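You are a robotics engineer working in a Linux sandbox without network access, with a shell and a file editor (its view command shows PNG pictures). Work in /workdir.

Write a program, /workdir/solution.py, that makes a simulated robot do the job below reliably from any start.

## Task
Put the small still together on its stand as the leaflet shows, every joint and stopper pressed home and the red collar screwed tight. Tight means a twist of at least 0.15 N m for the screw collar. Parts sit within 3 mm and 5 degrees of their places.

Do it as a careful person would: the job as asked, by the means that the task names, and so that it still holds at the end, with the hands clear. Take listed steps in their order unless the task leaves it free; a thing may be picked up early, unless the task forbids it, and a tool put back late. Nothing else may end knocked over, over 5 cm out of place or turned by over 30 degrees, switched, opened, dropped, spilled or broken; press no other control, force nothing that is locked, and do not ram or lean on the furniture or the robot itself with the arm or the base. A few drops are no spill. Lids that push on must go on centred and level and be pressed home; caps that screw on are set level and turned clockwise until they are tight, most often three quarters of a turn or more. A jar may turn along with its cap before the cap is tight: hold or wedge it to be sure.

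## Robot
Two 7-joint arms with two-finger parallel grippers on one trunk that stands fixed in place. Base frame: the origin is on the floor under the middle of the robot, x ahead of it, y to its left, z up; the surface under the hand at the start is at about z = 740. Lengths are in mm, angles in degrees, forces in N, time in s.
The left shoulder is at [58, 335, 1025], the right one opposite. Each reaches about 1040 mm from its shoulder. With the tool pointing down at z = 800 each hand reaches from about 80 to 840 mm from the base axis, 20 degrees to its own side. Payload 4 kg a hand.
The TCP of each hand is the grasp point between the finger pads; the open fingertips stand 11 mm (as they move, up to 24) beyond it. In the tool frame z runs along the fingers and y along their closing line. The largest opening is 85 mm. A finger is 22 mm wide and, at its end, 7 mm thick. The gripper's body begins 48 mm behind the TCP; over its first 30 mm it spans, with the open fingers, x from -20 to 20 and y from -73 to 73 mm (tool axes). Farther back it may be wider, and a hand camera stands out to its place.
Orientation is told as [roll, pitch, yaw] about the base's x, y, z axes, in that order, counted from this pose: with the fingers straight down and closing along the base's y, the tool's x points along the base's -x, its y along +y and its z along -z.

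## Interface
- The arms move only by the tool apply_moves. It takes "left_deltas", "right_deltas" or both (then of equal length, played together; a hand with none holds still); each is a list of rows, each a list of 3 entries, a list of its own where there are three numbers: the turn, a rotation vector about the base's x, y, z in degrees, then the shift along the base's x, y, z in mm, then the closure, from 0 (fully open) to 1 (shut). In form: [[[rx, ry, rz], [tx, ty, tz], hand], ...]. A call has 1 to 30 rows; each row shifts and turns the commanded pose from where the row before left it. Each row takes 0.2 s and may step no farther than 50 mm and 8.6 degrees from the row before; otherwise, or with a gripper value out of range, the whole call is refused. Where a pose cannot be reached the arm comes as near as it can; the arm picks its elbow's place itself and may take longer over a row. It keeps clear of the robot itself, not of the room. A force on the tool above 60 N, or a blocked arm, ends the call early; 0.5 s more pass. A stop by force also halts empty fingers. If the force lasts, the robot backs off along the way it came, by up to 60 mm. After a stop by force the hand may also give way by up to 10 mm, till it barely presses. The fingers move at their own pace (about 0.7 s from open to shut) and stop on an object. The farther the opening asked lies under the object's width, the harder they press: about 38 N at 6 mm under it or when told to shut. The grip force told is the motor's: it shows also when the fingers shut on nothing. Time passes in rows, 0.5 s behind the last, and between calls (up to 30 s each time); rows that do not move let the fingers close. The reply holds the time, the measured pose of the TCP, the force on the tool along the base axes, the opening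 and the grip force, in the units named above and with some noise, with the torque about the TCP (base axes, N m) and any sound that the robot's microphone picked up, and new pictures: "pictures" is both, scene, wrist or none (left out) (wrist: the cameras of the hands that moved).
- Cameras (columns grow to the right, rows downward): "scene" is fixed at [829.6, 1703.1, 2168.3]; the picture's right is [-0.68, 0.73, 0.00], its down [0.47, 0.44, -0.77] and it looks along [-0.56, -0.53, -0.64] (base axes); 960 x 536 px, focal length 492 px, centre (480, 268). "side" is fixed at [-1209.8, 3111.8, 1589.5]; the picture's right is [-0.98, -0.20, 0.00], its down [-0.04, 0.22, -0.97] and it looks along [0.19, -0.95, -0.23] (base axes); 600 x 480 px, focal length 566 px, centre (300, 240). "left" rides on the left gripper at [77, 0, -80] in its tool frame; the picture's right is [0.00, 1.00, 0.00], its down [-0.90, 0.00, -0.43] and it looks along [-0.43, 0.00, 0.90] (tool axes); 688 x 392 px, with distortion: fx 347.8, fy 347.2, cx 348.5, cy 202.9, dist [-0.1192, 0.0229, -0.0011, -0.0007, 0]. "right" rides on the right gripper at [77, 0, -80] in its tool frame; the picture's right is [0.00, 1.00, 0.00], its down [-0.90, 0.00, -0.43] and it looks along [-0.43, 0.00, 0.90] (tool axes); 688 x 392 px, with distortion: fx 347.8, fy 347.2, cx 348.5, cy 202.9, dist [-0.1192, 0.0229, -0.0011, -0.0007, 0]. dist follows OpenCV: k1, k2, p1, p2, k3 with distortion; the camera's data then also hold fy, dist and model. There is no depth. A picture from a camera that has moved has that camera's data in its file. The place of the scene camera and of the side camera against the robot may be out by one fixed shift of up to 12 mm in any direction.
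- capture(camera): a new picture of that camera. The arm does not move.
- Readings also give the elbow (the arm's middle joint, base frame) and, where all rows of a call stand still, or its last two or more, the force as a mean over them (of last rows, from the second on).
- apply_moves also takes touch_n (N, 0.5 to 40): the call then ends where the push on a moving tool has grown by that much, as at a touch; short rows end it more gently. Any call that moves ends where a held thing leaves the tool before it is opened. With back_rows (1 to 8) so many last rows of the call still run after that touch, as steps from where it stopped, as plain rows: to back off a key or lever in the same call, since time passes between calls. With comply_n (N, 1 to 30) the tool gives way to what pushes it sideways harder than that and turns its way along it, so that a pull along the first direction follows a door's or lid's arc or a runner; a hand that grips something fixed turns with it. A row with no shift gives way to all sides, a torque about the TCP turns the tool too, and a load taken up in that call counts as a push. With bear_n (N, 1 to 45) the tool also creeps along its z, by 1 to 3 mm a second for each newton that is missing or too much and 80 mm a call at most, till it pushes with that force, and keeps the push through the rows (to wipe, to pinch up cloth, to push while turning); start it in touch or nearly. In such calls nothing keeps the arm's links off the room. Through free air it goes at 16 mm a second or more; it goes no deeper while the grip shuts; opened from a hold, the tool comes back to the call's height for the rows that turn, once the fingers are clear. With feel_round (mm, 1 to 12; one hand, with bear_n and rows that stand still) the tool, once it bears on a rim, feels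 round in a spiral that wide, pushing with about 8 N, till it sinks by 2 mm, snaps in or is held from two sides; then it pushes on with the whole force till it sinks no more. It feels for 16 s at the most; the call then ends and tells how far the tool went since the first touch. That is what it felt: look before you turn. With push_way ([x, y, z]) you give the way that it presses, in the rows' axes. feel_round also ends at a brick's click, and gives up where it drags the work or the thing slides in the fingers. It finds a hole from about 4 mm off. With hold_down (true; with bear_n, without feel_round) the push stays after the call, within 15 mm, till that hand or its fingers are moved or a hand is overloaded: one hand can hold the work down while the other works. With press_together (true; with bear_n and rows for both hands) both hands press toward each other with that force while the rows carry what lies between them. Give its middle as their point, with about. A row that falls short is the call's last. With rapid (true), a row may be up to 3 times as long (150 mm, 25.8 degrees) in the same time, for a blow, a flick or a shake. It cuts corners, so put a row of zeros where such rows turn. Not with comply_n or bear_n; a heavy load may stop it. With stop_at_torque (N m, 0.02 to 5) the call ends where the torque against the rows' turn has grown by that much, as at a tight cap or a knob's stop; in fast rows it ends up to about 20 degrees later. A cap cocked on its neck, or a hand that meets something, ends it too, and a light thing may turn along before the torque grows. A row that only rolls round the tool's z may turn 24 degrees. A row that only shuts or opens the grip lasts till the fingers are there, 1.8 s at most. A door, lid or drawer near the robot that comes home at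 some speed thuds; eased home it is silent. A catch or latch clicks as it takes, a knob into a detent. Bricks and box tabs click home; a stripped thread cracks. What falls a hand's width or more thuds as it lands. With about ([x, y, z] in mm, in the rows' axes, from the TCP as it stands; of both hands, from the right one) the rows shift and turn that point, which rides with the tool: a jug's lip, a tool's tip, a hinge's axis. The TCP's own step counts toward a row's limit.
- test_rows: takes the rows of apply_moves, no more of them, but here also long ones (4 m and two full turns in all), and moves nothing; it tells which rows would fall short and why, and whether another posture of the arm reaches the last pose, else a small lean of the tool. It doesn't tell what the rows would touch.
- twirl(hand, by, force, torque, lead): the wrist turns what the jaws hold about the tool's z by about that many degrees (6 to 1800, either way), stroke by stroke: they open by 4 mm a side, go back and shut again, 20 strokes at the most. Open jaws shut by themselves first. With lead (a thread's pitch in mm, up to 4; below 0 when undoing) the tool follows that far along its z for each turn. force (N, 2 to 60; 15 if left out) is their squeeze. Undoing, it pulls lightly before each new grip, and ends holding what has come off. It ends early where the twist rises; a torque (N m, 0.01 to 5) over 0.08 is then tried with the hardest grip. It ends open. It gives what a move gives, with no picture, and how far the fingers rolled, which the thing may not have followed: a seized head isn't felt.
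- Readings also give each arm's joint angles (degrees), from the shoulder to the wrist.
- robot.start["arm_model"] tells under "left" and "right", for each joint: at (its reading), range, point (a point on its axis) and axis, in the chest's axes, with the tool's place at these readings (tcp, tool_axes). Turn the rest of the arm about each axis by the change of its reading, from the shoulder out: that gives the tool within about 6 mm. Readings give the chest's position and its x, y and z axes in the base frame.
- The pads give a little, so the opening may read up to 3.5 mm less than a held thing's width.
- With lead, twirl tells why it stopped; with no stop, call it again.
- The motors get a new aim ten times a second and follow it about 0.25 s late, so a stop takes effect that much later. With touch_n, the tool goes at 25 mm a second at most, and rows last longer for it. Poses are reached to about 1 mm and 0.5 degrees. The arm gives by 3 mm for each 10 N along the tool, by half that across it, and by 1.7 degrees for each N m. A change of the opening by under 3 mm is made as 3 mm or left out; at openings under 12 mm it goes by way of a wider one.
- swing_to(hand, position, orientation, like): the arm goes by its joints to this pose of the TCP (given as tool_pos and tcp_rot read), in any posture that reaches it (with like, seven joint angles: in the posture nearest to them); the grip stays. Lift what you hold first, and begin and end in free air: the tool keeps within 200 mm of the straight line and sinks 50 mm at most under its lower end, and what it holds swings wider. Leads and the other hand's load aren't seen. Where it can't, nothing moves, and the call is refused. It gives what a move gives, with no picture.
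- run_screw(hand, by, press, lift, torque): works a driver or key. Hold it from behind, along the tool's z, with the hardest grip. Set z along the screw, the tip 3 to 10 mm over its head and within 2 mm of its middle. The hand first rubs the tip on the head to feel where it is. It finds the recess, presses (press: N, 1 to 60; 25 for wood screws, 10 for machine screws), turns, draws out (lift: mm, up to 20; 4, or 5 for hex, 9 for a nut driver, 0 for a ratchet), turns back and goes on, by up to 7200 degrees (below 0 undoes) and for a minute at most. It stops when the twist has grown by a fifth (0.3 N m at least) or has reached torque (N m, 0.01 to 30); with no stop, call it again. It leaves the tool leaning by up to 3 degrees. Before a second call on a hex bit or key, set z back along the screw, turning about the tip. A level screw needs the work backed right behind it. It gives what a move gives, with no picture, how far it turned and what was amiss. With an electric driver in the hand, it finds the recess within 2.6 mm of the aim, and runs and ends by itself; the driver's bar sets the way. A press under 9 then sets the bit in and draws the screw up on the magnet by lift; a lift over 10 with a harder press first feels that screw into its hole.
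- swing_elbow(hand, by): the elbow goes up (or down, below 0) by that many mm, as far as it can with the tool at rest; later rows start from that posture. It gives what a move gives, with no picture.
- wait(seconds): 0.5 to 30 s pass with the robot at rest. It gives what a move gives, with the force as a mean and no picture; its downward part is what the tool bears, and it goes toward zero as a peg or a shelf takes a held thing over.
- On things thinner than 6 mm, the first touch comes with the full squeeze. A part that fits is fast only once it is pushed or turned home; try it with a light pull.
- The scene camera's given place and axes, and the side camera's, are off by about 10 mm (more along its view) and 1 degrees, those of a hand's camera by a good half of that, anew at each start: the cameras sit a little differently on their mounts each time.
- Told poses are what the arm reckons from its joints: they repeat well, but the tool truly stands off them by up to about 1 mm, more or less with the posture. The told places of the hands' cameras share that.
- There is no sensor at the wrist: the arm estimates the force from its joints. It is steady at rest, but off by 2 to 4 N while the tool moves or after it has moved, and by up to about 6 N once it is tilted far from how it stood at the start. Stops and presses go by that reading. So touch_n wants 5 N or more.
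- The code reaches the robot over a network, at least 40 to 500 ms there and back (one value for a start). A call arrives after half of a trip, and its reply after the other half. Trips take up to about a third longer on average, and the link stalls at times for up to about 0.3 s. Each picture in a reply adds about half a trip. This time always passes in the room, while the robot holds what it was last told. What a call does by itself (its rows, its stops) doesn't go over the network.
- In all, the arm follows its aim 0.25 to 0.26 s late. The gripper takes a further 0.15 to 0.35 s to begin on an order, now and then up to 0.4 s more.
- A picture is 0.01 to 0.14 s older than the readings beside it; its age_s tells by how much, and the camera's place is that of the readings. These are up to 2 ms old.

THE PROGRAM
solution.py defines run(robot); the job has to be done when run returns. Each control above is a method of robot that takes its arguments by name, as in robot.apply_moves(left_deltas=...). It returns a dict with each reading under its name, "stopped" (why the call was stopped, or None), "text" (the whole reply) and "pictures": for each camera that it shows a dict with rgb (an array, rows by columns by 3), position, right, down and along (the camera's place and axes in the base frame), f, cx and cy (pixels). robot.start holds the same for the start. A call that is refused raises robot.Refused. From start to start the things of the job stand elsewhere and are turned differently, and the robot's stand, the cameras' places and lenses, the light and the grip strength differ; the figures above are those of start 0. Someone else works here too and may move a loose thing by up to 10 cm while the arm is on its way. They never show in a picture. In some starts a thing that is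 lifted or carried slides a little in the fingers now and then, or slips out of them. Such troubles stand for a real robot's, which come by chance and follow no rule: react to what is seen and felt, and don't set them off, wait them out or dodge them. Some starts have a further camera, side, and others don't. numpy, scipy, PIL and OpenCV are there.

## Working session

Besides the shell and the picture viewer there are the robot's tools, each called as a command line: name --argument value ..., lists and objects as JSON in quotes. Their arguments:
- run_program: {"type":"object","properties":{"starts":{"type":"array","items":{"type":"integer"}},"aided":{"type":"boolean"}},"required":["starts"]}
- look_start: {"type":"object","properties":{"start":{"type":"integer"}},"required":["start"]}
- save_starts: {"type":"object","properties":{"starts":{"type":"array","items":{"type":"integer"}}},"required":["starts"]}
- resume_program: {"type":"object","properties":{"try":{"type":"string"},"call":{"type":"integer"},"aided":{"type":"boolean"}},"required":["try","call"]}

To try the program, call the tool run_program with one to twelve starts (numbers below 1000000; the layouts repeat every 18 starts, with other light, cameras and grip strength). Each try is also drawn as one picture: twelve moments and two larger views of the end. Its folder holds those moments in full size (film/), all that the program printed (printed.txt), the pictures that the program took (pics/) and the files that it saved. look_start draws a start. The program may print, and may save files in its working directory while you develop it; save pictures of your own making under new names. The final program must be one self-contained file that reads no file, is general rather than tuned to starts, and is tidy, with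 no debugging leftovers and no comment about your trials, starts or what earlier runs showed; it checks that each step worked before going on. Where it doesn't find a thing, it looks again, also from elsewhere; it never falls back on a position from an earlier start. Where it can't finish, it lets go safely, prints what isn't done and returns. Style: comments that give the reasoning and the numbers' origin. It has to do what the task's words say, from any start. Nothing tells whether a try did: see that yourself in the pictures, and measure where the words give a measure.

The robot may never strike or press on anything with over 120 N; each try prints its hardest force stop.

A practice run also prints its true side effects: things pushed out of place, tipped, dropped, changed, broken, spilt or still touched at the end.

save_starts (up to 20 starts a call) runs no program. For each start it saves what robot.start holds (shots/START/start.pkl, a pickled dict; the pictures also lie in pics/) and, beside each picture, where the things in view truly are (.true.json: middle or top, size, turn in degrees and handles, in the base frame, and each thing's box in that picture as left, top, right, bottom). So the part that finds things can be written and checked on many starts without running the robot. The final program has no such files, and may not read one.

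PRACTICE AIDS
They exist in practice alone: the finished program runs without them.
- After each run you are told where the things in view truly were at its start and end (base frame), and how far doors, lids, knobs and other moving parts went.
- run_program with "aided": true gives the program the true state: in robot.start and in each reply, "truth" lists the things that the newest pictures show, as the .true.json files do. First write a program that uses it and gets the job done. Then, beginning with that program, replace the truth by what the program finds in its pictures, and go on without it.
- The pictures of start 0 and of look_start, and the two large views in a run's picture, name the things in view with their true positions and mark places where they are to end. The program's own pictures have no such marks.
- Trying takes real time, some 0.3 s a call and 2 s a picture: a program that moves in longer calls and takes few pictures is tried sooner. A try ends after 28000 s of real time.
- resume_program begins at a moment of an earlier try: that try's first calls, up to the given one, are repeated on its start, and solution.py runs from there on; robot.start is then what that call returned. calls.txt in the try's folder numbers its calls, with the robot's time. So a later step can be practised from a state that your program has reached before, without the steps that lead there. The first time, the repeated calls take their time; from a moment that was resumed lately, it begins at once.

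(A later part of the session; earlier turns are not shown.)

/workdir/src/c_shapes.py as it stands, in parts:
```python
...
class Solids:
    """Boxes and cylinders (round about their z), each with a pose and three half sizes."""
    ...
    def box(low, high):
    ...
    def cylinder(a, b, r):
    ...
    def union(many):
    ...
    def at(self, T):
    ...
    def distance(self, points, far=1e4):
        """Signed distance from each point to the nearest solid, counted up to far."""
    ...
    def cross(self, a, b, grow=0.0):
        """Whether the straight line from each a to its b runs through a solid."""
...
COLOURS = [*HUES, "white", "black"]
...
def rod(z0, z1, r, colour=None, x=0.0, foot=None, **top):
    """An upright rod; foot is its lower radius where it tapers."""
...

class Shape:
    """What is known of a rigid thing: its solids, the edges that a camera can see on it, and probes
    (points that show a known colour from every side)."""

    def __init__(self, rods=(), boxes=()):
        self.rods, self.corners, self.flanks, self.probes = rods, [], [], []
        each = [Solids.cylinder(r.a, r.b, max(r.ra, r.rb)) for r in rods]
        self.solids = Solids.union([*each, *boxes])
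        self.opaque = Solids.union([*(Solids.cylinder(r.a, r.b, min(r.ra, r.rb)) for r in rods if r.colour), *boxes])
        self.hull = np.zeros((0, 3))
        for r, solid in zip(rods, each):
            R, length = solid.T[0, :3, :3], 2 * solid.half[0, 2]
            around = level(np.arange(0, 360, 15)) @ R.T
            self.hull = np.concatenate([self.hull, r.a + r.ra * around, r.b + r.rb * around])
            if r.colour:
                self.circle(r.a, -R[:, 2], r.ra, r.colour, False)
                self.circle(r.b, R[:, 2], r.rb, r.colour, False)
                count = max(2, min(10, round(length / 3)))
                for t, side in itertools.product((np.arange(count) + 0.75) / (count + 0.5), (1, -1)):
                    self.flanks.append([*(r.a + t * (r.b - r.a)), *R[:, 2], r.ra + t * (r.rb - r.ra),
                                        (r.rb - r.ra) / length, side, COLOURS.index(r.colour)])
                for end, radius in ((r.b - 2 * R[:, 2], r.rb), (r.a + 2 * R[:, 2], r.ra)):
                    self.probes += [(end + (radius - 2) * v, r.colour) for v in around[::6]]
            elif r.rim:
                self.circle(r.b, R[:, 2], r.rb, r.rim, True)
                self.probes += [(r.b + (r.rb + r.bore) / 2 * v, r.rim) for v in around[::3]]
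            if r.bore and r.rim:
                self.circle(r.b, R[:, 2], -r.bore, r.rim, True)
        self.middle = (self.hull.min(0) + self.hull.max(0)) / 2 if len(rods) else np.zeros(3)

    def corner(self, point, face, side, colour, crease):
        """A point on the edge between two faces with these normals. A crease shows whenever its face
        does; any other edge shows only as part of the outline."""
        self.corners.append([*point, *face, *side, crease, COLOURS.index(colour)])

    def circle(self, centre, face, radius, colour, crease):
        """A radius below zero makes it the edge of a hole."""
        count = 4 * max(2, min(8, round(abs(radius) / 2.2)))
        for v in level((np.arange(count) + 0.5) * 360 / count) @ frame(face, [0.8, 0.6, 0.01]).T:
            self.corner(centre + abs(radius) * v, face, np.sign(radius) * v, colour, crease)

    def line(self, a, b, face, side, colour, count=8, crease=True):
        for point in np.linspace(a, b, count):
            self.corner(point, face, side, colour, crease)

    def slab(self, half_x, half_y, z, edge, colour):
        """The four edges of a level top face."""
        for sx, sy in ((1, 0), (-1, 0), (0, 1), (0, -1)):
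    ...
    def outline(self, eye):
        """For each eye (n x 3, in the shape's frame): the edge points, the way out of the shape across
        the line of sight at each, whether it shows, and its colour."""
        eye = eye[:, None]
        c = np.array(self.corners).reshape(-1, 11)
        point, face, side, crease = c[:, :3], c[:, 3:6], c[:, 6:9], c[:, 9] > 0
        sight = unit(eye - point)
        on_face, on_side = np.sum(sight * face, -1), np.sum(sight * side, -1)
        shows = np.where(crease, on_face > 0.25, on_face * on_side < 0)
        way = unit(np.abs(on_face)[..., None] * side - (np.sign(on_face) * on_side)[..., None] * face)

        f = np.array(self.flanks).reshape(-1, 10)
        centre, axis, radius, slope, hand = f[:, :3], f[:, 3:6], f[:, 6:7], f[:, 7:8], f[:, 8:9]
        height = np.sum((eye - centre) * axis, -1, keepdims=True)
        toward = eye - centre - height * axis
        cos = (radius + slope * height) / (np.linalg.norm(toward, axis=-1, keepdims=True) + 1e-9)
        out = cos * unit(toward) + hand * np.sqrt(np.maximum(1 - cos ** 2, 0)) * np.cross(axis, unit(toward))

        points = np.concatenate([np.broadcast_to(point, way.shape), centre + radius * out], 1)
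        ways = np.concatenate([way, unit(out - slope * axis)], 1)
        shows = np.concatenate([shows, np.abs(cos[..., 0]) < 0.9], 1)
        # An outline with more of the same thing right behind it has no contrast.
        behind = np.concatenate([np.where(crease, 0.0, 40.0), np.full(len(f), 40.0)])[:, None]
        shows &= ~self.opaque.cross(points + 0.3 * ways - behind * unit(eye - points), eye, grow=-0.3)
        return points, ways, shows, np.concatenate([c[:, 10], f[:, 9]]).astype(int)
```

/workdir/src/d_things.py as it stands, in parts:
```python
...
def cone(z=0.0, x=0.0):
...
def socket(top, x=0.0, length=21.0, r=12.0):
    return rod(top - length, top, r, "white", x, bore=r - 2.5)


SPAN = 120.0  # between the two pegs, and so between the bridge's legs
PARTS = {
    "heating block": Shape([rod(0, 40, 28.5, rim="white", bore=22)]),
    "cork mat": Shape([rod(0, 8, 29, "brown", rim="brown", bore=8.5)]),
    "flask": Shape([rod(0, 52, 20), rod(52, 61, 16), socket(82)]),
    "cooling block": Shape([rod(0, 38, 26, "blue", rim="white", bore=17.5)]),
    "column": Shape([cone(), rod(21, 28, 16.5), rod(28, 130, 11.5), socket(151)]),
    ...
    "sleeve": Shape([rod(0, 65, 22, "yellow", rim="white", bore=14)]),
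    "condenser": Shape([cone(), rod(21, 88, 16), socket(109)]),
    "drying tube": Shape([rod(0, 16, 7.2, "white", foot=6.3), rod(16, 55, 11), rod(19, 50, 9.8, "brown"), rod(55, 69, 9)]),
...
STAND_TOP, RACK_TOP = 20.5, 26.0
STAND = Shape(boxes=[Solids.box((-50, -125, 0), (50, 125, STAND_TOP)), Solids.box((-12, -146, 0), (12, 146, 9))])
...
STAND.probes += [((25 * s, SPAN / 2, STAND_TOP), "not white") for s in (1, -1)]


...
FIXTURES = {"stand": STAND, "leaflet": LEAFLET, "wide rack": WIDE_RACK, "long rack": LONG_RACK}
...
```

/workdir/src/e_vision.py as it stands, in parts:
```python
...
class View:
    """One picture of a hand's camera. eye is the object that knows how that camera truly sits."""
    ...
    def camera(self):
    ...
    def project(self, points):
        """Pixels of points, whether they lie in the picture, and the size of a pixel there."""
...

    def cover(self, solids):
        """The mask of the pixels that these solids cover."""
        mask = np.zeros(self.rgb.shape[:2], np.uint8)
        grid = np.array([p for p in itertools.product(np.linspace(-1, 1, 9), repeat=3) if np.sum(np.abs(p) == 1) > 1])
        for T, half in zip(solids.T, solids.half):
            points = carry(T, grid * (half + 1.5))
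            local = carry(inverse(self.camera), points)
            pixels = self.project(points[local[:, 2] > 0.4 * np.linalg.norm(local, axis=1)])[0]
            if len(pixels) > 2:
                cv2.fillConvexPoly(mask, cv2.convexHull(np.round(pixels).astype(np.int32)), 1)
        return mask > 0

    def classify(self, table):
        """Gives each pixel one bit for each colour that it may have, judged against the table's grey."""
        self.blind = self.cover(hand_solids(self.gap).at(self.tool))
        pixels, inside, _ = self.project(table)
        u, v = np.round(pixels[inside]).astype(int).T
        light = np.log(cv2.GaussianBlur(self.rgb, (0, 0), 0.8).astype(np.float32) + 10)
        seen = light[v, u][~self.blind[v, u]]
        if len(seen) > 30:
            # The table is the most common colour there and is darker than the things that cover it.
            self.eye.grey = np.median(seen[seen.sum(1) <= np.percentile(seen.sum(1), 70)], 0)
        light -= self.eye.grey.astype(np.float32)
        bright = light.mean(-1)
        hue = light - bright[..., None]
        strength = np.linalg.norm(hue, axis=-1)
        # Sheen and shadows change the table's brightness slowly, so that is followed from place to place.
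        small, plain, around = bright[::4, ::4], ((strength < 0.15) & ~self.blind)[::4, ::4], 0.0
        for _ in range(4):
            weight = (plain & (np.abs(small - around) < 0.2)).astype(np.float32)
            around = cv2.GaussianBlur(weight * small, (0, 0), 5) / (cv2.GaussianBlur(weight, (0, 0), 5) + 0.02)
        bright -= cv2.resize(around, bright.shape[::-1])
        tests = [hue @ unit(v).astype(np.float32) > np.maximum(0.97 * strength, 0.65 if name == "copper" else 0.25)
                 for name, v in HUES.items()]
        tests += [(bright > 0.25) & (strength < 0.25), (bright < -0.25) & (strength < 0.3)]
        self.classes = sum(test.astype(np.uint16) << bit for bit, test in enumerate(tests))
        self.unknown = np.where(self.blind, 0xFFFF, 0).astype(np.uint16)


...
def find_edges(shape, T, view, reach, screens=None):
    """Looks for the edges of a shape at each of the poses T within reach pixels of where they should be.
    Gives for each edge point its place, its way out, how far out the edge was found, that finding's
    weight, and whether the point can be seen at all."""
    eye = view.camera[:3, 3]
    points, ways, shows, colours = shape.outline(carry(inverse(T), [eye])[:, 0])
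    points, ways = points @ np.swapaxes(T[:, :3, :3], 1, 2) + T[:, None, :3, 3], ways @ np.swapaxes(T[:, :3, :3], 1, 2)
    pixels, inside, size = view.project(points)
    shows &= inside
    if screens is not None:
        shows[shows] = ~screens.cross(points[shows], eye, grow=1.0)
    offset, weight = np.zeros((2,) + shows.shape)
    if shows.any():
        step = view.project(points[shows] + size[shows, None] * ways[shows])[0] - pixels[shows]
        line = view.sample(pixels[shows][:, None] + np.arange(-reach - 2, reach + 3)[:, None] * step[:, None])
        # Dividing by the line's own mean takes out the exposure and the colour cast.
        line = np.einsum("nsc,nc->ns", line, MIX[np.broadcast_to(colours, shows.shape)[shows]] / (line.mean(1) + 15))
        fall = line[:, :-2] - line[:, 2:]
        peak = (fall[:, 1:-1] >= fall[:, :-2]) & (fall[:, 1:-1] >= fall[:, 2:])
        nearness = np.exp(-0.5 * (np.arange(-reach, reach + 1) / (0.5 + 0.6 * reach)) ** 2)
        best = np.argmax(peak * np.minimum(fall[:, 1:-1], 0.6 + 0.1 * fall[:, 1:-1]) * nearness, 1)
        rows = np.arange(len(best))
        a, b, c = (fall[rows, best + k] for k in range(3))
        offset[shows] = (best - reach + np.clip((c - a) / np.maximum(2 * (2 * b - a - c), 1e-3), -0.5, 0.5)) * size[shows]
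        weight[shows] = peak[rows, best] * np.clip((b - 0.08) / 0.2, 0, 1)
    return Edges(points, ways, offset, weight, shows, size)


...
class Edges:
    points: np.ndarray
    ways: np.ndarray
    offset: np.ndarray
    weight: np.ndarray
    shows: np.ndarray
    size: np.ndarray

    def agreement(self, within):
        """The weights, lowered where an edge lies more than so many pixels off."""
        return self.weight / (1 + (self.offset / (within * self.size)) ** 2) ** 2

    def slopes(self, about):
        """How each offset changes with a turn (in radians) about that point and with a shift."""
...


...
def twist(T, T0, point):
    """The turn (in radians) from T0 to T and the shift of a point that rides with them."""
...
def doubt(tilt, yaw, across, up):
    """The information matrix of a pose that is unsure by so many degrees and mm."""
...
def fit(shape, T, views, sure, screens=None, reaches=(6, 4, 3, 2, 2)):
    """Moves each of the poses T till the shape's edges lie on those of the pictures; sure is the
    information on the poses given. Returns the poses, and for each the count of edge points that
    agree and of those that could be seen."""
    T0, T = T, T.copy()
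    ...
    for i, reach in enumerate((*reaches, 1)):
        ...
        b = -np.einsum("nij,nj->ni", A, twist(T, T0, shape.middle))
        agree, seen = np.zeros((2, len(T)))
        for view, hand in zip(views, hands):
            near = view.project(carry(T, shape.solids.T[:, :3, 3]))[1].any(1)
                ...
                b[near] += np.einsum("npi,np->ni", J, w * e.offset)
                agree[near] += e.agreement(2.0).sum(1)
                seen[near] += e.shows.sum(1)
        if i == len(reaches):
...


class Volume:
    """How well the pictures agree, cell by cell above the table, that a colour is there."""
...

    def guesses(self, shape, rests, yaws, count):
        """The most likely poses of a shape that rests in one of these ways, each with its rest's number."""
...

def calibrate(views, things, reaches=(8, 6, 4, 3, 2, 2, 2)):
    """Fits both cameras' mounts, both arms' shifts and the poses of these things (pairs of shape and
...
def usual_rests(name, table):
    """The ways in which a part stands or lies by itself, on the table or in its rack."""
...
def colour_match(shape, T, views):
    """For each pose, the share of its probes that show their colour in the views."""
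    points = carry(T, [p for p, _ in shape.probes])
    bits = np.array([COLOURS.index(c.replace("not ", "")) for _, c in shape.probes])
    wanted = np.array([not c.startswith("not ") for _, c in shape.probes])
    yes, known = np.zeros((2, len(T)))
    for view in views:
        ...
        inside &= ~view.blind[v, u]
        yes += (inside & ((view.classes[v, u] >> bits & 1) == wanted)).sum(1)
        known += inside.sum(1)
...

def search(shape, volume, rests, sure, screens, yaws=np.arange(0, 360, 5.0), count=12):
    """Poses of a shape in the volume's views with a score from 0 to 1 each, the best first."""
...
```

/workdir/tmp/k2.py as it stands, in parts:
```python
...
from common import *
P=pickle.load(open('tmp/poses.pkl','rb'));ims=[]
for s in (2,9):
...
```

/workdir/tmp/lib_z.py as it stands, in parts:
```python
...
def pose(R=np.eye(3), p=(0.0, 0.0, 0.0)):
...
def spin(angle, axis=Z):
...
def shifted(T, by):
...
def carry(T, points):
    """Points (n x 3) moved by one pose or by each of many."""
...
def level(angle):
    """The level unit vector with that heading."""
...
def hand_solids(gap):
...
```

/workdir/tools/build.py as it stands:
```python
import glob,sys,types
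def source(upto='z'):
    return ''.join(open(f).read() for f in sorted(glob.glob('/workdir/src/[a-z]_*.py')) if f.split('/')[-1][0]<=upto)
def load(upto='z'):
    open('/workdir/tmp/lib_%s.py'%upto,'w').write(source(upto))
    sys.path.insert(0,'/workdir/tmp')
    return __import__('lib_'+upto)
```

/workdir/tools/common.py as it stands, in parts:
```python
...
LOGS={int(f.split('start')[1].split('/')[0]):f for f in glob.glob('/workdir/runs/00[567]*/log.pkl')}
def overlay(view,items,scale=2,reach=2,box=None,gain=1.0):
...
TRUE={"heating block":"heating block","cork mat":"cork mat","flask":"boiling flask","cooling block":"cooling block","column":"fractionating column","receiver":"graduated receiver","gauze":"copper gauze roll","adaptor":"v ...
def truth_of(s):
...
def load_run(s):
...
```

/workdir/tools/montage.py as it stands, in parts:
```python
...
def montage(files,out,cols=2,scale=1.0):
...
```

View /workdir/tmp/m1.png

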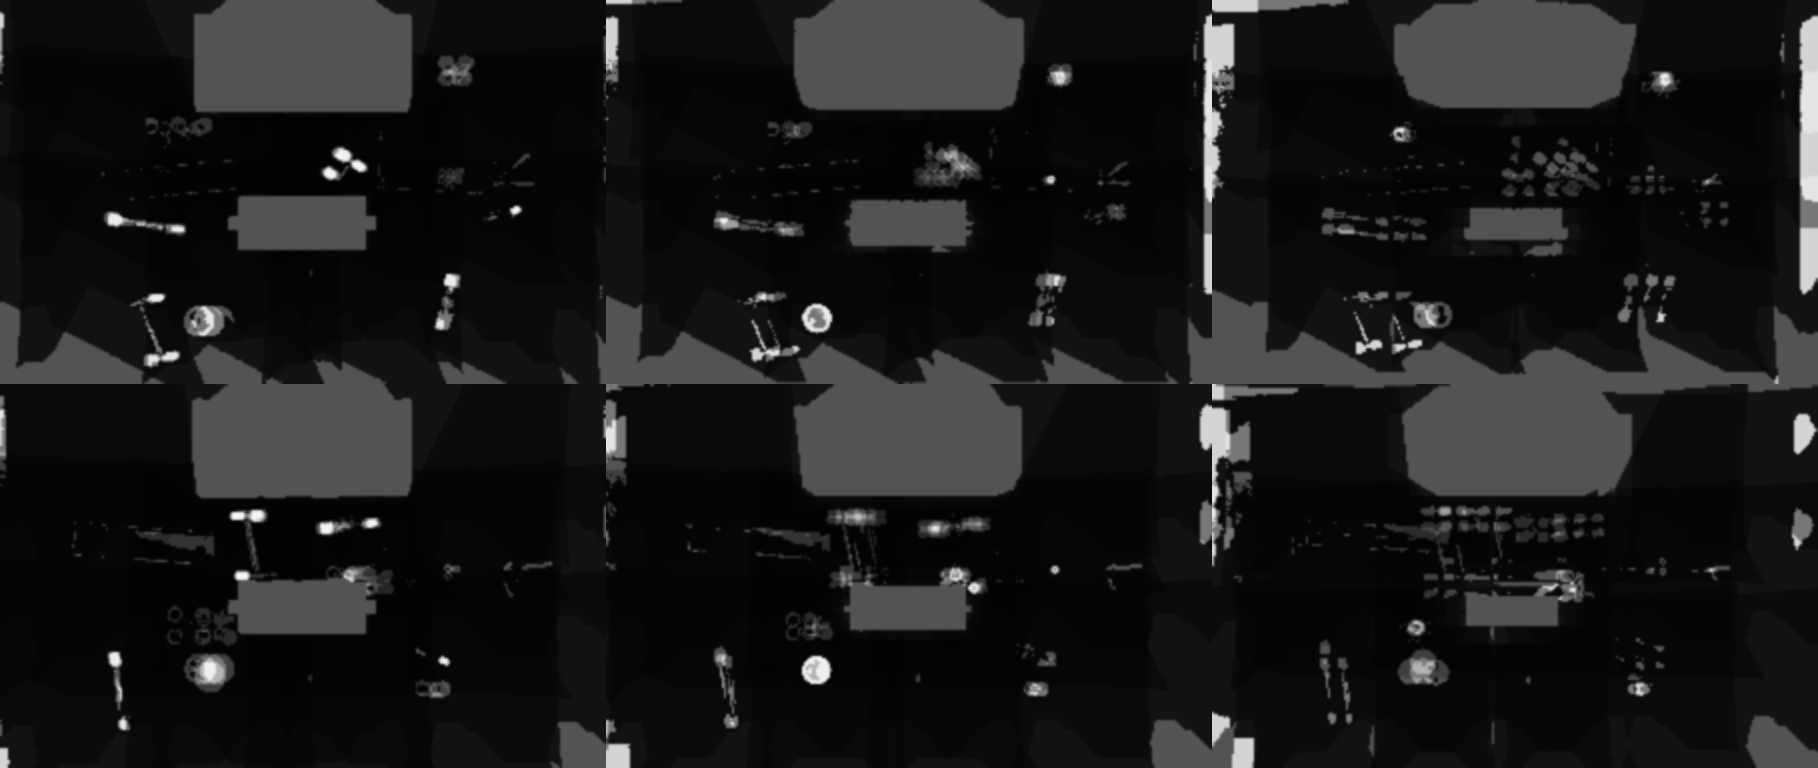

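```bash
cd /workdir && python - <<'E'
s=open('src/e_vision.py').read()
a=s.index("    def guesses(self");b=s.index("def calibrate(")
s=s[:a]+'''    def guesses(self, shape, rest, yaws, count):
        """The most likely places of a shape that rests in this way, each with the share of probes met."""
        local, turned = np.array([p for p, _ in shape.probes], float), spin(yaws) @ rest
        heights = np.round(carry(rest, local)[:, 2] / self.CELL).astype(int)
        layers = [self.layer(colour, h) for (_, colour), h in zip(shape.probes, heights)]
        cells = np.argwhere(layers[0] > 0.3)
        first = carry(turned, local[:1]) * (1, 1, 0)
        score = np.zeros((len(cells), len(yaws)), np.float32)
        for layer, offset in zip(layers, np.round((carry(turned, local) - first)[..., :2] / self.CELL).swapaxes(0, 1)):
            i, j = np.moveaxis(cells[:, None] + offset.astype(int), -1, 0)
            score += layer[np.clip(i, 0, len(layer) - 1), np.clip(j, 0, layer.shape[1] - 1)] / len(layers)
        cell, yaw = np.nonzero(score > max(0.35, 0.6 * score.max(initial=0)))
        T = shifted(turned[yaw], np.pad(self.low + cells[cell] * self.CELL, ((0, 0), (0, 1))) - first[yaw, 0])
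        marks, score, found = carry(T, shape.marks), score[cell, yaw], []
        while len(found) < count and score.any():
            k = np.argmax(score)
            found.append((score[k], T[k]))
            score = score * (np.linalg.norm(marks - marks[k], axis=-1).max(-1) > 9)
        return found


'''+s[b:]
a=s.index("def search(shape")
s=s[:a]+'''def search(shape, volume, rests, sure, screens, yaws=np.arange(0, 360, 5.0), most=24):
    """Poses of a shape in the volume's views, the best first, each with a score from 0 to 1."""
    guesses = sorted((g for rest in rests for g in volume.guesses(shape, rest, yaws, 6)), key=lambda g: -g[0])
    if not guesses:
        return []
    T0 = np.array([T for _, T in guesses[:most]])
    T, agree, seen = fit(shape, T0, volume.views, sure, screens)
    # A fit that had to leave its rest by far has taken another thing for this one.
    strain = np.einsum("ni,ij,nj->n", *(lambda t: (t, sure, t))(twist(T, T0, shape.middle)))
    score = agree / (seen + 10) * np.sqrt(colour_match(shape, T, volume.views)) / (1 + strain / 60)
    return [(score[i], T[i]) for i in np.argsort(-score)]
'''
s=s.replace("""    def classify(self, table):
        \"\"\"Gives each pixel one bit for each colour that it may have, judged against the table's grey.\"\"\"
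        self.blind = self.cover(hand_solids(self.gap).at(self.tool))
        pixels, inside, _ = self.project(table)
        u, v = np.round(pixels[inside]).astype(int).T
        light = np.log(cv2.GaussianBlur(self.rgb, (0, 0), 0.8).astype(np.float32) + 10)
        seen = light[v, u][~self.blind[v, u]]
        if len(seen) > 30:""","""    def classify(self, bench):
        \"\"\"Gives each pixel one bit for each colour that it may have, judged against the bench's grey.\"\"\"
        self.blind = self.cover(hand_solids(self.gap).at(self.tool))
        on_bench = self.cover(bench, 60) & ~self.blind
        light = np.log(cv2.GaussianBlur(self.rgb, (0, 0), 0.8).astype(np.float32) + 10)
        seen = light[::4, ::4][on_bench[::4, ::4]]
        if len(seen) > 500:""")
s=s.replace("((strength < 0.15) & ~self.blind)","((strength < 0.15) & on_bench)")
s=s.replace("self.unknown = np.where(self.blind, 0xFFFF, 0).astype(np.uint16)","self.unknown = np.where(on_bench, 0, 0xFFFF).astype(np.uint16)")
a=s.index("    def cover(self");b=s.index("    def classify")
s=s[:a]+'''    def cover(self, solids):
        """The mask of the pixels that these solids cover."""
        fx, fy, cx, cy, *dist = self.lens
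        rows, columns = self.rgb.shape[:2]
        pixels = np.dstack(np.meshgrid(np.arange(1.5, columns, 4), np.arange(1.5, rows, 4)))
        rays = cv2.undistortPoints(pixels.reshape(-1, 1, 2), np.array([[fx, 0, cx], [0, fy, cy], [0, 0, 1]]), np.array(dist))
        ends = carry(self.camera, 2000 * np.pad(rays[:, 0], ((0, 0), (0, 1)), constant_values=1))
        hit = solids.cross(self.camera[:3, 3], ends, grow=1.5).reshape(pixels.shape[:2])
        return cv2.resize(hit.astype(np.float32), (columns, rows)) > 0.2

'''+s[b:]
s=s.replace("self.cover(bench, 60)","self.cover(bench)")
open('src/e_vision.py','w').write(s)
s=open('src/c_shapes.py').read()
s=s.replace('''                for end, radius in ((r.b - 2 * R[:, 2], r.rb), (r.a + 2 * R[:, 2], r.ra)):
                    self.probes += [(end + (radius - 2) * v, r.colour) for v in around[::6]]
''','''                self.probes += [(r.a + t * (r.b - r.a) + (min(r.ra, r.rb) - 2) * v, r.colour)
                                for t in (0.8, 0.3) for v in around[::6]]
''')
s=s.replace('''        self.middle = (self.hull''','''        self.marks = np.array([end for r in rods for end in (r.a, r.b)] or [(0, 100, 0), (0, -100, 0)])
        self.middle = (self.hull''')
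open('src/c_shapes.py','w').write(s)
E
sed -i 's/^def table_points.*/def bench(c=(570,0)): return Solids.box((c[0]-320,c[1]-603,700),(c[0]+440,c[1]+600,738))/' tools/common.py
cat > tmp/k.py <<'E'
import sys;sys.path.insert(0,'tools')
from common import *
res={};OUT={}
for s in sorted(LOGS):
    V,TR=load_run(s);S=[v for v in V if v.tag=='survey'];t0=time.time()
    for v in S: v.classify(Solids.box((280,-500,700),(980,500,738)))
    vol=Volume(S,(300,-400),(900,400));F={}
    for n,sh in FIXTURES.items():
        r=search(sh,vol,[pose(p=(0,0,740+4.5*(n=='leaflet')))],doubt(0.02,5,10,3),None,np.arange(-16,17,2.))
        sc,F[n]=r[0];res.setdefault(n,[]).append('%.2f'%sc);c=F['stand'][:2,3]
        if n=='stand':
            for v in S: v.classify(bench(c))
        for v in S: v.unknown[v.cover(sh.solids.at(F[n]))]|=np.uint16({'stand':1<<COLOURS.index('white')|1<<COLOURS.index('black'),'leaflet':0xffff}.get(n,1<<COLOURS.index('brown')))
        vol=Volume(S,c-(320,605),c+(445,605))
    scr=Solids.union([FIXTURES[n].solids.at(F[n]) for n in F]);scr.half=scr.half-1.5
    OUT[s]=dict(F)
    for n,sh in PARTS.items():
        r=search(sh,vol,usual_rests(n,740),doubt(3,10,10,1.5),scr)
        t=TR.get(TRUE[n])
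        if t is None or not r: res.setdefault(n,[]).append('  --%.2f--   '%(r[0][0] if r else 0)); OUT[s][n]=r[0][1] if r else None; continue
        d=[np.linalg.norm(carry(T,[sh.middle])[0]-t['centre']) for _,T in r]
        good=[sc for (sc,_),x in zip(r,d) if x<12];bad=[sc for (sc,_),x in zip(r,d) if x>=12]
        res.setdefault(n,[]).append('%.2f/%.2f%s%3.0f'%(max(good+[0]),max(bad+[0]),' ' if d[0]<12 else '!',min(d[0],99)))
        OUT[s][n]=r[int(np.argmax(np.array(d)<12))][1] if good else None
    print(s,'%.1f'%(time.time()-t0),end='; ')
print()
for n,v in res.items(): print('%-6s'%n[:6],'|'.join(x.replace('0.','').replace('  ',' ') for x in v))
pickle.dump(OUT,open('tmp/poses.pkl','wb'))
E
python tmp/k.py
```

```text
0 12.4; 1 12.1; 2 12.1; 3 12.6; 4 12.3; 5 12.6; 6 12.3; 7 12.5; 8 11.9; 9 12.5; 10 12.5; 11 12.1; 12 11.7; 13 12.0; 
stand  88|88|86|90|90|86|91|86|88|86|89|88|88|80
leafle 75|76|82|80|79|80|85|83|83|81|80|80|80|79
wide r 89|88|91|91|88|93|93|91|86|93|91|91|92|84
long r 93|88|92|92|94|90|90|92|94|92|47|89|90|79
heatin 83/00  0|76/00  4|81/00  1|66/08  1|77/00  0|00/48! 79|76/00  1|76/00  2|78/00  1|80/00  0|71/07  1|78/00  1|76/00  1|70/10  2
cork m 72/00  2|62/00  2|66/00  1|68/00  1|76/00  0|68/00  1|71/10  1|67/00  1|68/05  1|70/16  0|74/00  1|67/00  1|53/00  1|69/00  3
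flask  00/80! 99|00/56! 99|00/59! 99|00/36! 99|00/67! 99|50/56! 99|00/64! 99|00/32! 99|00/32! 99|00/45! 99|00/36! 99|56/53  2|55/79! 99|00/41! 99
coolin 78/00  1|80/00  2|74/00  1|77/00  1|84/00  0|80/00  1|78/00  1|78/00  2|78/00  1|79/00  1|77/00  1|81/00  1|79/00  1|74/00  4
column 78/45  0|73/26  2|78/34  1|76/34  1|73/31  1|74/27  1|78/30  1|73/32  1|78/31  2|00/38! 99|73/66  0|71/29  1|77/32  1|77/34  2
receiv 67/54  1|00/51! 99|60/53  3|68/20  2|66/80! 99|66/60  2|62/82! 99|00/16! 99|65/55  2|61/19  1|71/67  2|70/53  2|60/83! 99|00/45! 99
gauze  62/00  3|64/00  2|62/00  1|72/00  1|58/00  2|51/00  4|60/00  3|58/00  1|52/13  4|59/00  1|54/00  1|51/00  4|53/00  4|64/00  2
adapto 00/43! 99|66/64  4|63/27  2|69/33  3|65/14  2|67/28  2|71/19  2|67/29  3|73/21  3|57/47  2|00/28! 99|64/15  1|71/29  2|73/29  1
sleeve 83/20  1|81/13  2|81/17  2|77/07  2|80/19  2|80/16  1|82/16  2|80/14  1|82/12  1|83/14  2|74/11  1|83/08  1|81/08  1|80/13  2
conden 77/33  7|87/23  8|81/31  7|82/29  9|00/34! 99|76/26  9|86/34  7|85/26  6|00/38! 99|79/10  8|88/59  8|81/21  6|83/24  8|00/36! 99
drying 63/12  1|69/12  1|67/13  2|63/16  1|69/13  0|72/17  2|73/20  1|72/10  2|67/13  2|62/12  1|71/19  0|69/11  1|70/16  1|69/16  2
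bridge 72/44  1|54/77! 99|74/80! 99|76/59  1|78/82! 99|00/49! 99|74/56  2|73/50  2|66/54  2|72/66  1|76/43  0|63/54  1|63/42  2|63/39  1
plug   68/00  1|43/00  5|60/00  1|75/00  1|74/00  1|76/00  2|67/10  1|68/00  1|40/10  3|70/00  1|79/00  1|70/00  2|75/00  1|70/00  2
bush   00/35! 99|00/32! 99|00/33! 99|00/24! 99|00/40! 99|00/28! 99|00/33! 99|00/30! 99|00/30! 99|00/29! 99|00/36! 99|00/28! 99|00/28! 99|00/27! 99
stoppe  --73--  |73/16  2|57/00  1|64/00  1|78/15  0|70/00  1|77/09  2|63/00  2|71/00  1|74/00  1|75/00  1|67/00  1|73/00  1|64/12  3
collar 78/12  2|79/00  1|77/00  1|83/13  1|84/14  1|78/00  1|81/19  1|75/00  2|78/00  2|77/13  1|77/00  0|80/00  1|77/18  1|81/00  3
thermo 69/12  2|64/13  3|70/14  2|63/11  4|62/16  2|00/14! 99|00/17! 99|00/23! 99|64/12  2|66/13  1|67/20  2|67/11  2|64/13  1|66/11  3
```

```bash
cd /workdir && python - <<'E'
s=open('src/c_shapes.py').read()
a=s.index("class Shape:");b=s.index("    def corner(self")
s=s[:a]+'''class Shape:
    """What is known of a rigid thing: its solids, the edges that a camera can see on it, and probes
    (points that show a known colour, or lack it, from every side). Edges come in groups, one to a piece."""

    def __init__(self, rods=(), boxes=()):
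        self.rods, self.corners, self.flanks, self.probes, self.groups = rods, [], [], [], 0
        each = [Solids.cylinder(r.a, r.b, max(r.ra, r.rb)) for r in rods]
        self.solids = Solids.union([*each, *boxes])
        self.opaque = Solids.union([*(Solids.cylinder(r.a, r.b, min(r.ra, r.rb)) for r in rods if r.colour), *boxes])
        self.hull, beside = np.zeros((0, 3)), []
        for r, solid in zip(rods, each):
            axis, length = solid.T[0, :3, 2], 2 * solid.half[0, 2]
            around = level(np.arange(0, 360, 15)) @ solid.T[0, :3, :3].T
            self.hull = np.concatenate([self.hull, r.a + r.ra * around, r.b + r.rb * around])
            if r.colour:
                self.circle(r.a, -axis, r.ra, r.colour, False)
                self.circle(r.b, axis, r.rb, r.colour, False)
                count = max(2, min(10, round(length / 3)))
                for t, side in itertools.product((np.arange(count) + 0.75) / (count + 0.5), (1, -1)):
                    self.flanks.append([*(r.a + t * (r.b - r.a)), *axis, r.ra + t * (r.rb - r.ra),
                                        (r.rb - r.ra) / length, side, COLOURS.index(r.colour), self.groups])
                self.probes += [(r.a + t * (r.b - r.a) + (min(r.ra, r.rb) - 2) * v, r.colour)
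                                for t in (0.8, 0.3) for v in around[::6]]
                beside += [(p, r.colour) for p in (*(r.b + (r.rb + 8) * around[::6]), r.a - 9 * axis, r.b + 9 * axis)]
            elif r.rim:
                self.circle(r.b, axis, r.rb, r.rim, True)
                self.probes += [(r.b + (r.rb + r.bore) / 2 * v, r.rim) for v in around[::3]]
                beside += [(p, r.rim) for p in r.b + (r.rb + 8) * around[::6]]
            if r.bore:
                self.circle(r.b, axis, -r.bore, r.rim or r.colour, True)
            self.groups += bool(r.colour or r.rim)
        self.probes += [(p, "not " + colour) for p, colour in beside if self.opaque.distance(p) > 5]
        self.marks = np.array([end for r in rods for end in (r.a, r.b)] or [(0, 100, 0), (0, -100, 0)])
        self.middle = (self.hull.min(0) + self.hull.max(0)) / 2 if len(rods) else np.zeros(3)

'''+s[b:]
s=s.replace("crease, COLOURS.index(colour)])","crease, COLOURS.index(colour), self.groups])")
s=s.replace("            self.corner(point, face, side, colour, crease)\n\n    def slab","            self.corner(point, face, side, colour, crease)\n        self.groups += 1\n\n    def slab")
s=s.replace("reshape(-1, 11)","reshape(-1, 12)").replace("reshape(-1, 10)","reshape(-1, 11)")
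s=s.replace("return points, ways, shows, np.concatenate([c[:, 10], f[:, 9]]).astype(int)","return points, ways, shows, *np.concatenate([c[:, 10:], f[:, 9:]]).astype(int).T")
s=s.replace("whether it shows, and its colour.","whether it shows, its colour and its group.")
open('src/c_shapes.py','w').write(s)
s=open('src/e_vision.py').read()
s=s.replace("points, ways, shows, colours = shape","points, ways, shows, colours, groups = shape").replace("return Edges(points, ways, offset, weight, shows, size)","return Edges(points, ways, offset, weight, shows, size, groups)").replace("    size: np.ndarray\n","    size: np.ndarray\n    groups: np.ndarray\n")
s=s.replace("""information on the poses given. Returns the poses, and for each the count of edge points that
    agree and of those that could be seen.""","""information on the poses given. Returns the poses, and for each and each group of edges the count
    of points that agree and of those that could be seen.""")
s=s.replace("agree, seen = np.zeros((2, len(T)))\n        for view, hand","agree, seen = np.zeros((2, len(T), shape.groups))\n        for view, hand")
s=s.replace("""                agree[near] += e.agreement(2.0).sum(1)
                seen[near] += e.shows.sum(1)""","""                member = np.eye(shape.groups)[e.groups]
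                agree[near] += e.agreement(2.0) @ member
                seen[near] += e.shows @ member""")
s=s.replace("score = agree / (seen + 10) * np.sqrt(","score = np.exp(np.log((agree + 1) / (seen + 6)).mean(1)) * np.sqrt(")
s=s.replace("""    points = carry(T, [p for p, _ in shape.probes])
    bits = np.array([COLOURS.index(c.replace("not ", "")) for _, c in shape.probes])
    wanted = np.array([not c.startswith("not ") for _, c in shape.probes])
""","""    points = carry(T, [p for p, colour in shape.probes if colour in COLOURS])
    bits = np.array([COLOURS.index(colour) for _, colour in shape.probes if colour in COLOURS])
""").replace("(inside & ((view.classes[v, u] >> bits & 1) == wanted))","(inside * (view.classes[v, u] >> bits & 1))")
open('src/e_vision.py','w').write(s)
s=open('src/d_things.py').read()
s=s.replace('''STAND.slab(49.75, 124.5, STAND_TOP, "white", "white")
STAND.circle(np.array([0, SPAN / 2, STAND_TOP]), Z, -36, "white", True)
''','''STAND.circle(np.array([0, SPAN / 2, STAND_TOP]), Z, -36, "white", True)
STAND.slab(49.75, 124.5, STAND_TOP, "white", "white")
''')
s=s.replace('''"condenser": Shape([cone(), rod(21, 88, 16), socket(109)]),''','''"condenser": Shape([socket(109), rod(21, 88, 16), cone(), rod(28, 82, 10, "blue")]),''')
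s=s.replace('''rod(top - length, top, r, "white", x, bore=r - 2.5)''','''rod(top - length, top, r, "white", x)''')
open('src/d_things.py','w').write(s)
E
python tmp/k.py
cat > tools/dims.py <<'E'
import sys;sys.path.insert(0,'tools')
from common import *
P=pickle.load(open('tmp/poses.pkl','rb'));R={}
only=sys.argv[1:]
def add(n,sh,T,V,scr):
    T,a,c=fit(sh,T[None],V,doubt(3,10,10,1.5),scr)
    for v in V:
        e=find_edges(sh,T,v,3,Solids.union([scr,hand_solids(v.gap).at(v.tool)]))
        R.setdefault(n,[]).append(np.c_[np.arange(e.offset.shape[1]),e.offset[0],e.weight[0],e.size[0]][e.shows[0]])
    return T[0]
for s in sorted(LOGS):
    V,TR=load_run(s);F=P[s];scr=Solids.union([FIXTURES[n].solids.at(F[n]) for n in FIXTURES]);scr.half=scr.half-1.5
    if s==0:
        L,_=pickle.load(open('runs/004_start0/log.pkl','rb'));eyes={'left':V[0].eye,'right':V[-1].eye}
        V=V+[View(e['pic'],eyes[e['side']],e['gap']) for e in L]
    for n,sh in PARTS.items():
        if F[n] is not None and (not only or n in only): add(n,sh,F[n],V,scr)
for n,r in R.items():
    sh=PARTS[n];r=np.concatenate(r);c=np.array(sh.corners);f=np.array(sh.flanks).reshape(-1,11);key=[]
    rods=[q for q in sh.rods if q.colour or q.rim]
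    for x in c:
        q=rods[int(x[11])];out=(x[:3]-q.a)@x[6:9]>0
        key.append((int(x[11]),'a' if x[3:6]@(q.b-q.a)<0 else 'b' if out else 'bore'))
    for x in f:
        q=rods[int(x[10])];key.append((int(x[10]),'lo' if np.linalg.norm(x[:3]-q.a)<np.linalg.norm(x[:3]-q.b) else 'hi'))
    print(n,end=': ')
    for k in sorted(set(key)):
        m=np.isin(r[:,0],[i for i,x in enumerate(key) if x==k])&(r[:,3]<1.0);g=m&(r[:,2]>0.5)
        if g.sum()>3: print('%d%s %+.1f±%.1f(%d%%)'%(*k,np.median(r[g,1]),np.median(np.abs(r[g,1]-np.median(r[g,1]))),100*g.sum()/m.sum()),end=' ')
    print()
E
python tools/dims.py
```

```text
Still running in the background as job /tmp/bash_jobs.1000/3d35615d60cf (pid 2227).
```

```bash
sleep 5; cat /tmp/bash_jobs.1000/3d35615d60cf/stdout /tmp/bash_jobs.1000/3d35615d60cf/stderr; top -b -n1 | head -12
```

```text
top - 10:26:40 up  1:09,  0 users,  load average: 1.05, 0.99, 0.74
Tasks: 83 total, 2 running, 81 sleep, 0 d-sleep, 0 stopped, 0 zombie
%Cpu(s): 46.5 us,  4.7 sy,  0.0 ni, 44.2 id,  0.0 wa,  0.0 hi,  0.0 si,  4.7 st 
MiB Mem :   3984.7 total,   2841.1 free,    973.6 used,    390.2 buff/cache     
MiB Swap:      0.0 total,      0.0 free,      0.0 used.   3011.2 avail Mem 

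  PID USER      PR  NI    VIRT    RES    SHR S  %CPU  %MEM     TIME+ COMMAND
 2230 agent     20   0 1025924 649888  49016 R  98.9  15.9   9:42.78 python3.13
    1 root      10 -10   65044  13044  10036 S   0.0   0.3   0:21.95 process_a+
    2 root      20   0       0      0      0 S   0.0   0.0   0:00.00 kthreadd
    3 root      20   0       0      0      0 S   0.0   0.0   0:00.00 pool_work+
    4 root       0 -20       0      0      0 I   0.0   0.0   0:00.00 kworker/R+
```

```bash
kill -- -$(cat /tmp/bash_jobs.1000/3d35615d60cf/pid); cd /workdir && python - <<'E'
s=open('src/e_vision.py').read()
a=s.index("        cells = np.argwhere(layers[0]");b=s.index("        T = shifted(turned[yaw]")
s=s[:a]+'''        wanted = np.array([colour in COLOURS for _, colour in shape.probes])
        # Start from the probe whose colour is rarest, since it leaves the fewest cells to try.
        lead = min(np.flatnonzero(wanted), key=lambda k: np.sum(layers[k] > 0.45) or np.inf)
        cells, first = np.argwhere(layers[lead] > 0.45), carry(turned, local[[lead]]) * (1, 1, 0)
        met = np.zeros((2, len(cells), len(yaws)), np.float32)
        for k, offset in enumerate(np.round((carry(turned, local) - first)[..., :2] / self.CELL).swapaxes(0, 1)):
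            i, j = np.moveaxis(np.clip(cells[:, None] + offset.astype(int), 0, np.array(layers[k].shape) - 1), -1, 0)
            met[int(wanted[k])] += layers[k][i, j] / np.sum(wanted == wanted[k])
        score = met[0] * met[1]
        cell, yaw = np.unravel_index(np.argsort(-score, axis=None)[:4000], score.shape)
'''+s[b:]
s=s.replace("while len(found) < count and score.any():","while len(found) < count and score.max(initial=0) > 0.2:")
open('src/e_vision.py','w').write(s)
E
cat > tools/dims.py <<'E'
import sys;sys.path.insert(0,'tools')
from common import *
P=pickle.load(open('tmp/poses.pkl','rb'));R={}
only=sys.argv[1:]
def add(n,sh,T,V,scr):
    T,a,c=fit(sh,T[None],V,doubt(3,10,10,1.5),scr)
    for v in V:
        e=find_edges(sh,T,v,3,Solids.union([scr,hand_solids(v.gap).at(v.tool)]))
        R.setdefault(n,[]).append(np.c_[np.arange(e.offset.shape[1]),e.offset[0],e.weight[0],e.size[0]][e.shows[0]])
    return T[0]
for s in sorted(LOGS):
    V,TR=load_run(s);F=P[s];scr=Solids.union([FIXTURES[n].solids.at(F[n]) for n in FIXTURES]);scr.half=scr.half-1.5
    if s==0:
        L,_=pickle.load(open('runs/004_start0/log.pkl','rb'));eyes={'left':V[0].eye,'right':V[-1].eye}
        V=V+[View(e['pic'],eyes[e['side']],e['gap']) for e in L]
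    for n,sh in PARTS.items():
        if F[n] is not None and (not only or n in only): add(n,sh,F[n],V,scr)
for n,r in R.items():
    sh=PARTS[n];r=np.concatenate(r);c=np.array(sh.corners);f=np.array(sh.flanks).reshape(-1,11);key=[]
    rods=[q for q in sh.rods if q.colour or q.rim]
    for x in c:
        q=rods[int(x[11])];out=(x[:3]-q.a)@x[6:9]>0
        key.append((int(x[11]),'a' if x[3:6]@(q.b-q.a)<0 else 'b' if out else 'bore'))
    for x in f:
        q=rods[int(x[10])];key.append((int(x[10]),'lo' if np.linalg.norm(x[:3]-q.a)<np.linalg.norm(x[:3]-q.b) else 'hi'))
    print(n,end=': ')
    for k in sorted(set(key)):
        m=np.isin(r[:,0],[i for i,x in enumerate(key) if x==k])&(r[:,3]<1.0);g=m&(r[:,2]>0.5)
        if g.sum()>3: print('%d%s %+.1f±%.1f(%d%%)'%(*k,np.median(r[g,1]),np.median(np.abs(r[g,1]-np.median(r[g,1]))),100*g.sum()/m.sum()),end=' ')
    print()
E
timeout 400 python tmp/k.py && timeout 150 python tools/dims.py
```

```text
0 8.8; 1 8.7; 2 8.8; 3 8.5; 4 8.8; 5 8.6; 6 8.6; 7 8.6; 8 8.6; 9 9.2; 10 8.8; 11 9.2; 12 7.9; 13 8.8; 
stand  83|84|80|83|86|83|85|78|83|77|79|81|81|72
leafle 65|66|74|65|67|69|77|72|74|70|70|68|68|67
wide r 84|84|86|85|84|88|88|86|81|87|86|86|87|78
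long r 86|79|84|84|84|80|81|82|86|82|13|78|80|66
heatin 84/00  0|78/00  4|84/14  1|68/10  1|79/00  0|00/49! 79|78/00  1|77/00  2|79/00  1|81/00  0|72/07  1|79/00  1|76/00  1|70/07  2
cork m 74/07  2|63/07  2|68/11  1|71/04  1|79/15  1|70/13  1|72/16  1|69/09  1|70/12  1|71/16  0|76/04  1|70/05  1|53/10  1|71/11  3
flask  55/55  1|48/60! 99|00/60! 99|00/65! 99|51/52! 99|54/52  1|57/80! 99|31/67! 99|60/55  3|58/60! 99|52/65! 99|57/54  2|55/70! 99|61/53  2
coolin 78/04  1|80/04  2|75/04  1|79/08  1|85/04  0|81/03  1|80/00  1|80/02  2|79/02  1|80/02  1|79/03  1|83/00  1|81/02  1|76/01  4
column 78/41  0|72/27  2|78/26  1|76/34  1|73/30  1|72/33  1|78/30  1|73/33  1|75/25  2|72/33  0|73/30  1|70/28  1|75/27  1|77/23  2
receiv 71/56  1|58/59! 99|64/70! 99|70/59  2|69/54  2|69/55  2|66/62  3|65/67! 99|70/56  1|65/57  1|74/65  2|72/55  2|64/82! 99|57/45  1
gauze  67/11  3|67/05  4|65/10  1|74/00  1|62/15  2|55/03  3|65/13  3|61/04  1|56/14  4|62/08  1|58/10  1|56/10  1|59/04  4|67/00  2
adapto 00/32! 99|64/40  4|64/23  1|63/29  2|63/19  2|66/25  2|64/17  2|66/27  3|70/18  3|57/37  2|54/29  3|59/24  2|68/18  2|72/26  1
sleeve 85/16  1|82/14  2|83/15  2|78/12  2|84/15  2|81/09  1|84/12  2|81/11  1|84/12  1|85/13  2|75/12  1|85/10  1|83/21  1|81/15  2
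conden 25/07  6|19/07  6|27/06  7|40/09  9|26/09  8|26/16 10|45/22  7|00/09! 99|32/05  6|24/06  8|21/08  8|40/05  6|35/07  7|00/06! 99
drying 65/16  1|70/21  1|69/13  2|66/18  1|71/22  0|74/24  2|75/13  1|74/12  2|70/16  2|67/15  1|72/13  0|71/19  1|73/17  1|71/15  2
bridge 71/40  1|00/45! 99|70/47  1|76/48  1|75/48  1|49/36  1|70/45  2|72/35  2|64/39  2|72/43  1|75/42  0|62/29  1|62/41  1|61/22  1
plug   64/01  1|42/14  2|61/05  2|74/08  1|68/00  1|70/09  2|63/14  1|65/00  1|40/12  3|69/00  1|71/12  1|72/00  1|72/00  1|70/00  2
bush   61/70! 99|58/51  2|62/61  0|69/41  1|68/48  0|65/55  1|63/50  2|60/63! 99|53/58! 99|68/53  1|64/57  0|69/64  1|67/40  1|66/52  3
stoppe  --72--  |74/20  2|59/08  1|64/11  1|75/00  0|70/11  1|78/11  2|59/00  2|71/00  1|74/26  1|74/00  1|67/08  1|70/06  1|66/15  3
collar 80/22  2|81/11  1|79/21  1|85/18  1|86/19  1|80/12  1|83/18  1|77/12  2|81/14  2|79/25  1|80/14  0|83/42  1|80/13  1|83/14  3
thermo 70/15  2|60/16  3|66/23  2|61/11  4|61/17  2|55/13  1|57/17  2|60/23  3|66/18  2|64/12  1|68/13  2|67/16  2|67/15  1|64/28  3
heating block: 0b -0.2±0.2(99%) 0bore +0.0±0.3(79%) 
cork mat: 0a -0.7±0.4(85%) 0b -0.1±0.2(95%) 0bore +0.1±0.4(65%) 0hi -0.0±0.2(96%) 0lo -0.2±0.3(98%) 
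flask: 0a +0.5±0.3(91%) 0b +0.6±0.3(97%) 0hi +0.4±0.4(93%) 0lo -0.0±0.3(90%) 
cooling block: 0a -0.4±0.3(94%) 0b -0.2±0.3(99%) 0bore -0.1±0.3(97%) 0hi -0.1±0.3(99%) 0lo -0.4±0.3(97%) 
column: 0a -0.4±0.4(98%) 0b -0.0±0.8(88%) 0hi +0.1±0.4(94%) 0lo +0.1±0.2(98%) 1a +0.6±0.3(96%) 1b +0.2±0.3(96%) 1hi +0.2±0.3(98%) 1lo +0.1±0.3(98%) 
receiver: 0a +0.7±0.4(96%) 0b +0.5±0.3(98%) 0hi +0.6±0.4(97%) 0lo +0.2±0.4(98%) 
gauze: 0b +0.2±0.5(38%) 0hi -0.3±0.3(97%) 0lo -0.3±0.3(99%) 
sleeve: 0a -0.3±0.3(100%) 0b -0.2±0.4(93%) 0bore -0.7±0.3(99%) 0hi -0.1±0.3(98%) 0lo -0.2±0.2(100%) 
condenser: 0a +0.2±0.5(85%) 0b +0.3±0.3(83%) 0hi +0.3±0.3(80%) 0lo +0.0±0.2(79%) 1a +0.0±0.4(94%) 1b +0.1±0.5(71%) 1hi +0.3±0.2(77%) 1lo +0.2±0.2(82%) 2a -0.4±1.1(16%) 2b -0.3±0.9(13%) 2hi +0.7±0.5(32%) 2lo +1.1±0.6(30%) 
drying tube: 0a +0.0±0.3(100%) 0b +0.1±0.6(94%) 0hi +0.0±0.1(98%) 0lo -0.0±0.1(98%) 1a -1.4±0.4(70%) 1b -0.2±0.4(51%) 1hi -0.8±0.4(89%) 1lo -0.5±0.6(92%) 
bridge: 0a -0.3±0.3(99%) 0b -0.4±0.4(95%) 0hi -0.1±0.2(99%) 0lo -0.1±0.2(100%) 1a -1.2±1.0(75%) 1b -0.5±0.4(95%) 1hi +0.1±0.3(97%) 1lo +0.0±0.3(92%) 2a -0.3±0.3(94%) 2b -0.2±0.4(96%) 2hi +0.1±0.2(99%) 2lo +0.1±0.2(99%) 
plug: 0a -0.8±0.4(94%) 0hi -0.2±0.3(97%) 0lo -0.4±0.3(97%) 1a -0.2±0.3(91%) 1b -0.4±0.3(93%) 1hi -0.2±0.2(97%) 1lo -0.2±0.2(98%) 
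bush: 0a -2.4±0.6(24%) 0b -0.0±0.3(98%) 0bore +0.3±0.3(97%) 0hi -0.5±0.4(93%) 0lo -1.1±0.8(74%) 
stopper: 0a -0.4±0.4(93%) 0hi -0.1±0.3(84%) 0lo -0.1±0.3(92%) 1a -0.6±0.4(71%) 1b -0.4±0.3(88%) 1hi +0.2±0.3(92%) 1lo +0.2±0.4(89%) 
collar: 0a -0.1±0.3(96%) 0b +0.0±0.3(95%) 0bore +0.2±0.4(97%) 0hi +0.4±0.3(95%) 0lo +0.3±0.2(95%) 
thermometer: 0a -0.2±0.2(97%) 0b +0.1±0.3(92%) 0hi -0.1±0.1(97%) 0lo -0.2±0.2(98%) 1b -1.0±0.5(95%) 1hi -0.4±0.3(92%) 1lo -0.4±0.3(87%) 
adaptor: 0a +0.1±0.3(100%) 0b -0.6±0.6(94%) 0hi +0.3±0.5(99%) 0lo +0.2±0.5(97%) 1a +0.8±0.6(96%) 1b -0.1±0.4(97%) 1hi +0.3±0.3(97%) 1lo +0.1±0.2(99%) 2a -0.3±0.5(99%) 2b +1.3±0.6(96%) 2hi -0.4±0.7(98%) 2lo -0.4±0.6(100%) 
```

```bash
cd /workdir && cat > tmp/k2.py <<'E'
import sys;sys.path.insert(0,'tools')
from common import *
P=pickle.load(open('tmp/poses.pkl','rb'));ims=[]
for s in LOGS:
    if 'tin' in truth_of(s): print(s,truth_of(s)['tin'])
for s,n in ((2,'flask'),(3,'flask'),(7,'flask'),(0,'adaptor'),(13,'condenser'),(1,'bridge')):
    V,TR=load_run(s);S=[v for v in V if v.tag=='survey'];F=P[s];c=np.array(TR[TRUE[n]]['centre']);k=0
    for v in S:
        v.classify(bench(F['stand'][:2,3]))
        uv,ins,_=v.project(c)
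        if ins and not v.blind[int(uv[1]),int(uv[0])] and k<4:
            h=55 if n!='bridge' else 95
            a=overlay(v,[],2,box=(c,h,220));w=v.rgb.copy();v.rgb=np.where((v.classes>>7&1)[...,None]>0,255,v.rgb//3).astype(np.uint8);b=overlay(v,[],2,box=(c,h,220));v.rgb=w
            ims+=[a,b];k+=1
    ims+=[np.zeros((220,220,3),np.uint8)]*(8-2*k)
montage(ims,'tmp/m1.png',8,1)
E
python tmp/k2.py
```

```text
3 {'name': 'tin', 'centre': [460.0, 670.0, 765.0], 'size': [226.0, 226.0, 50.0], 'yaw': -90.0, 'tilt': 0, 'foot_top_z': [740.0, 790.0]}
```

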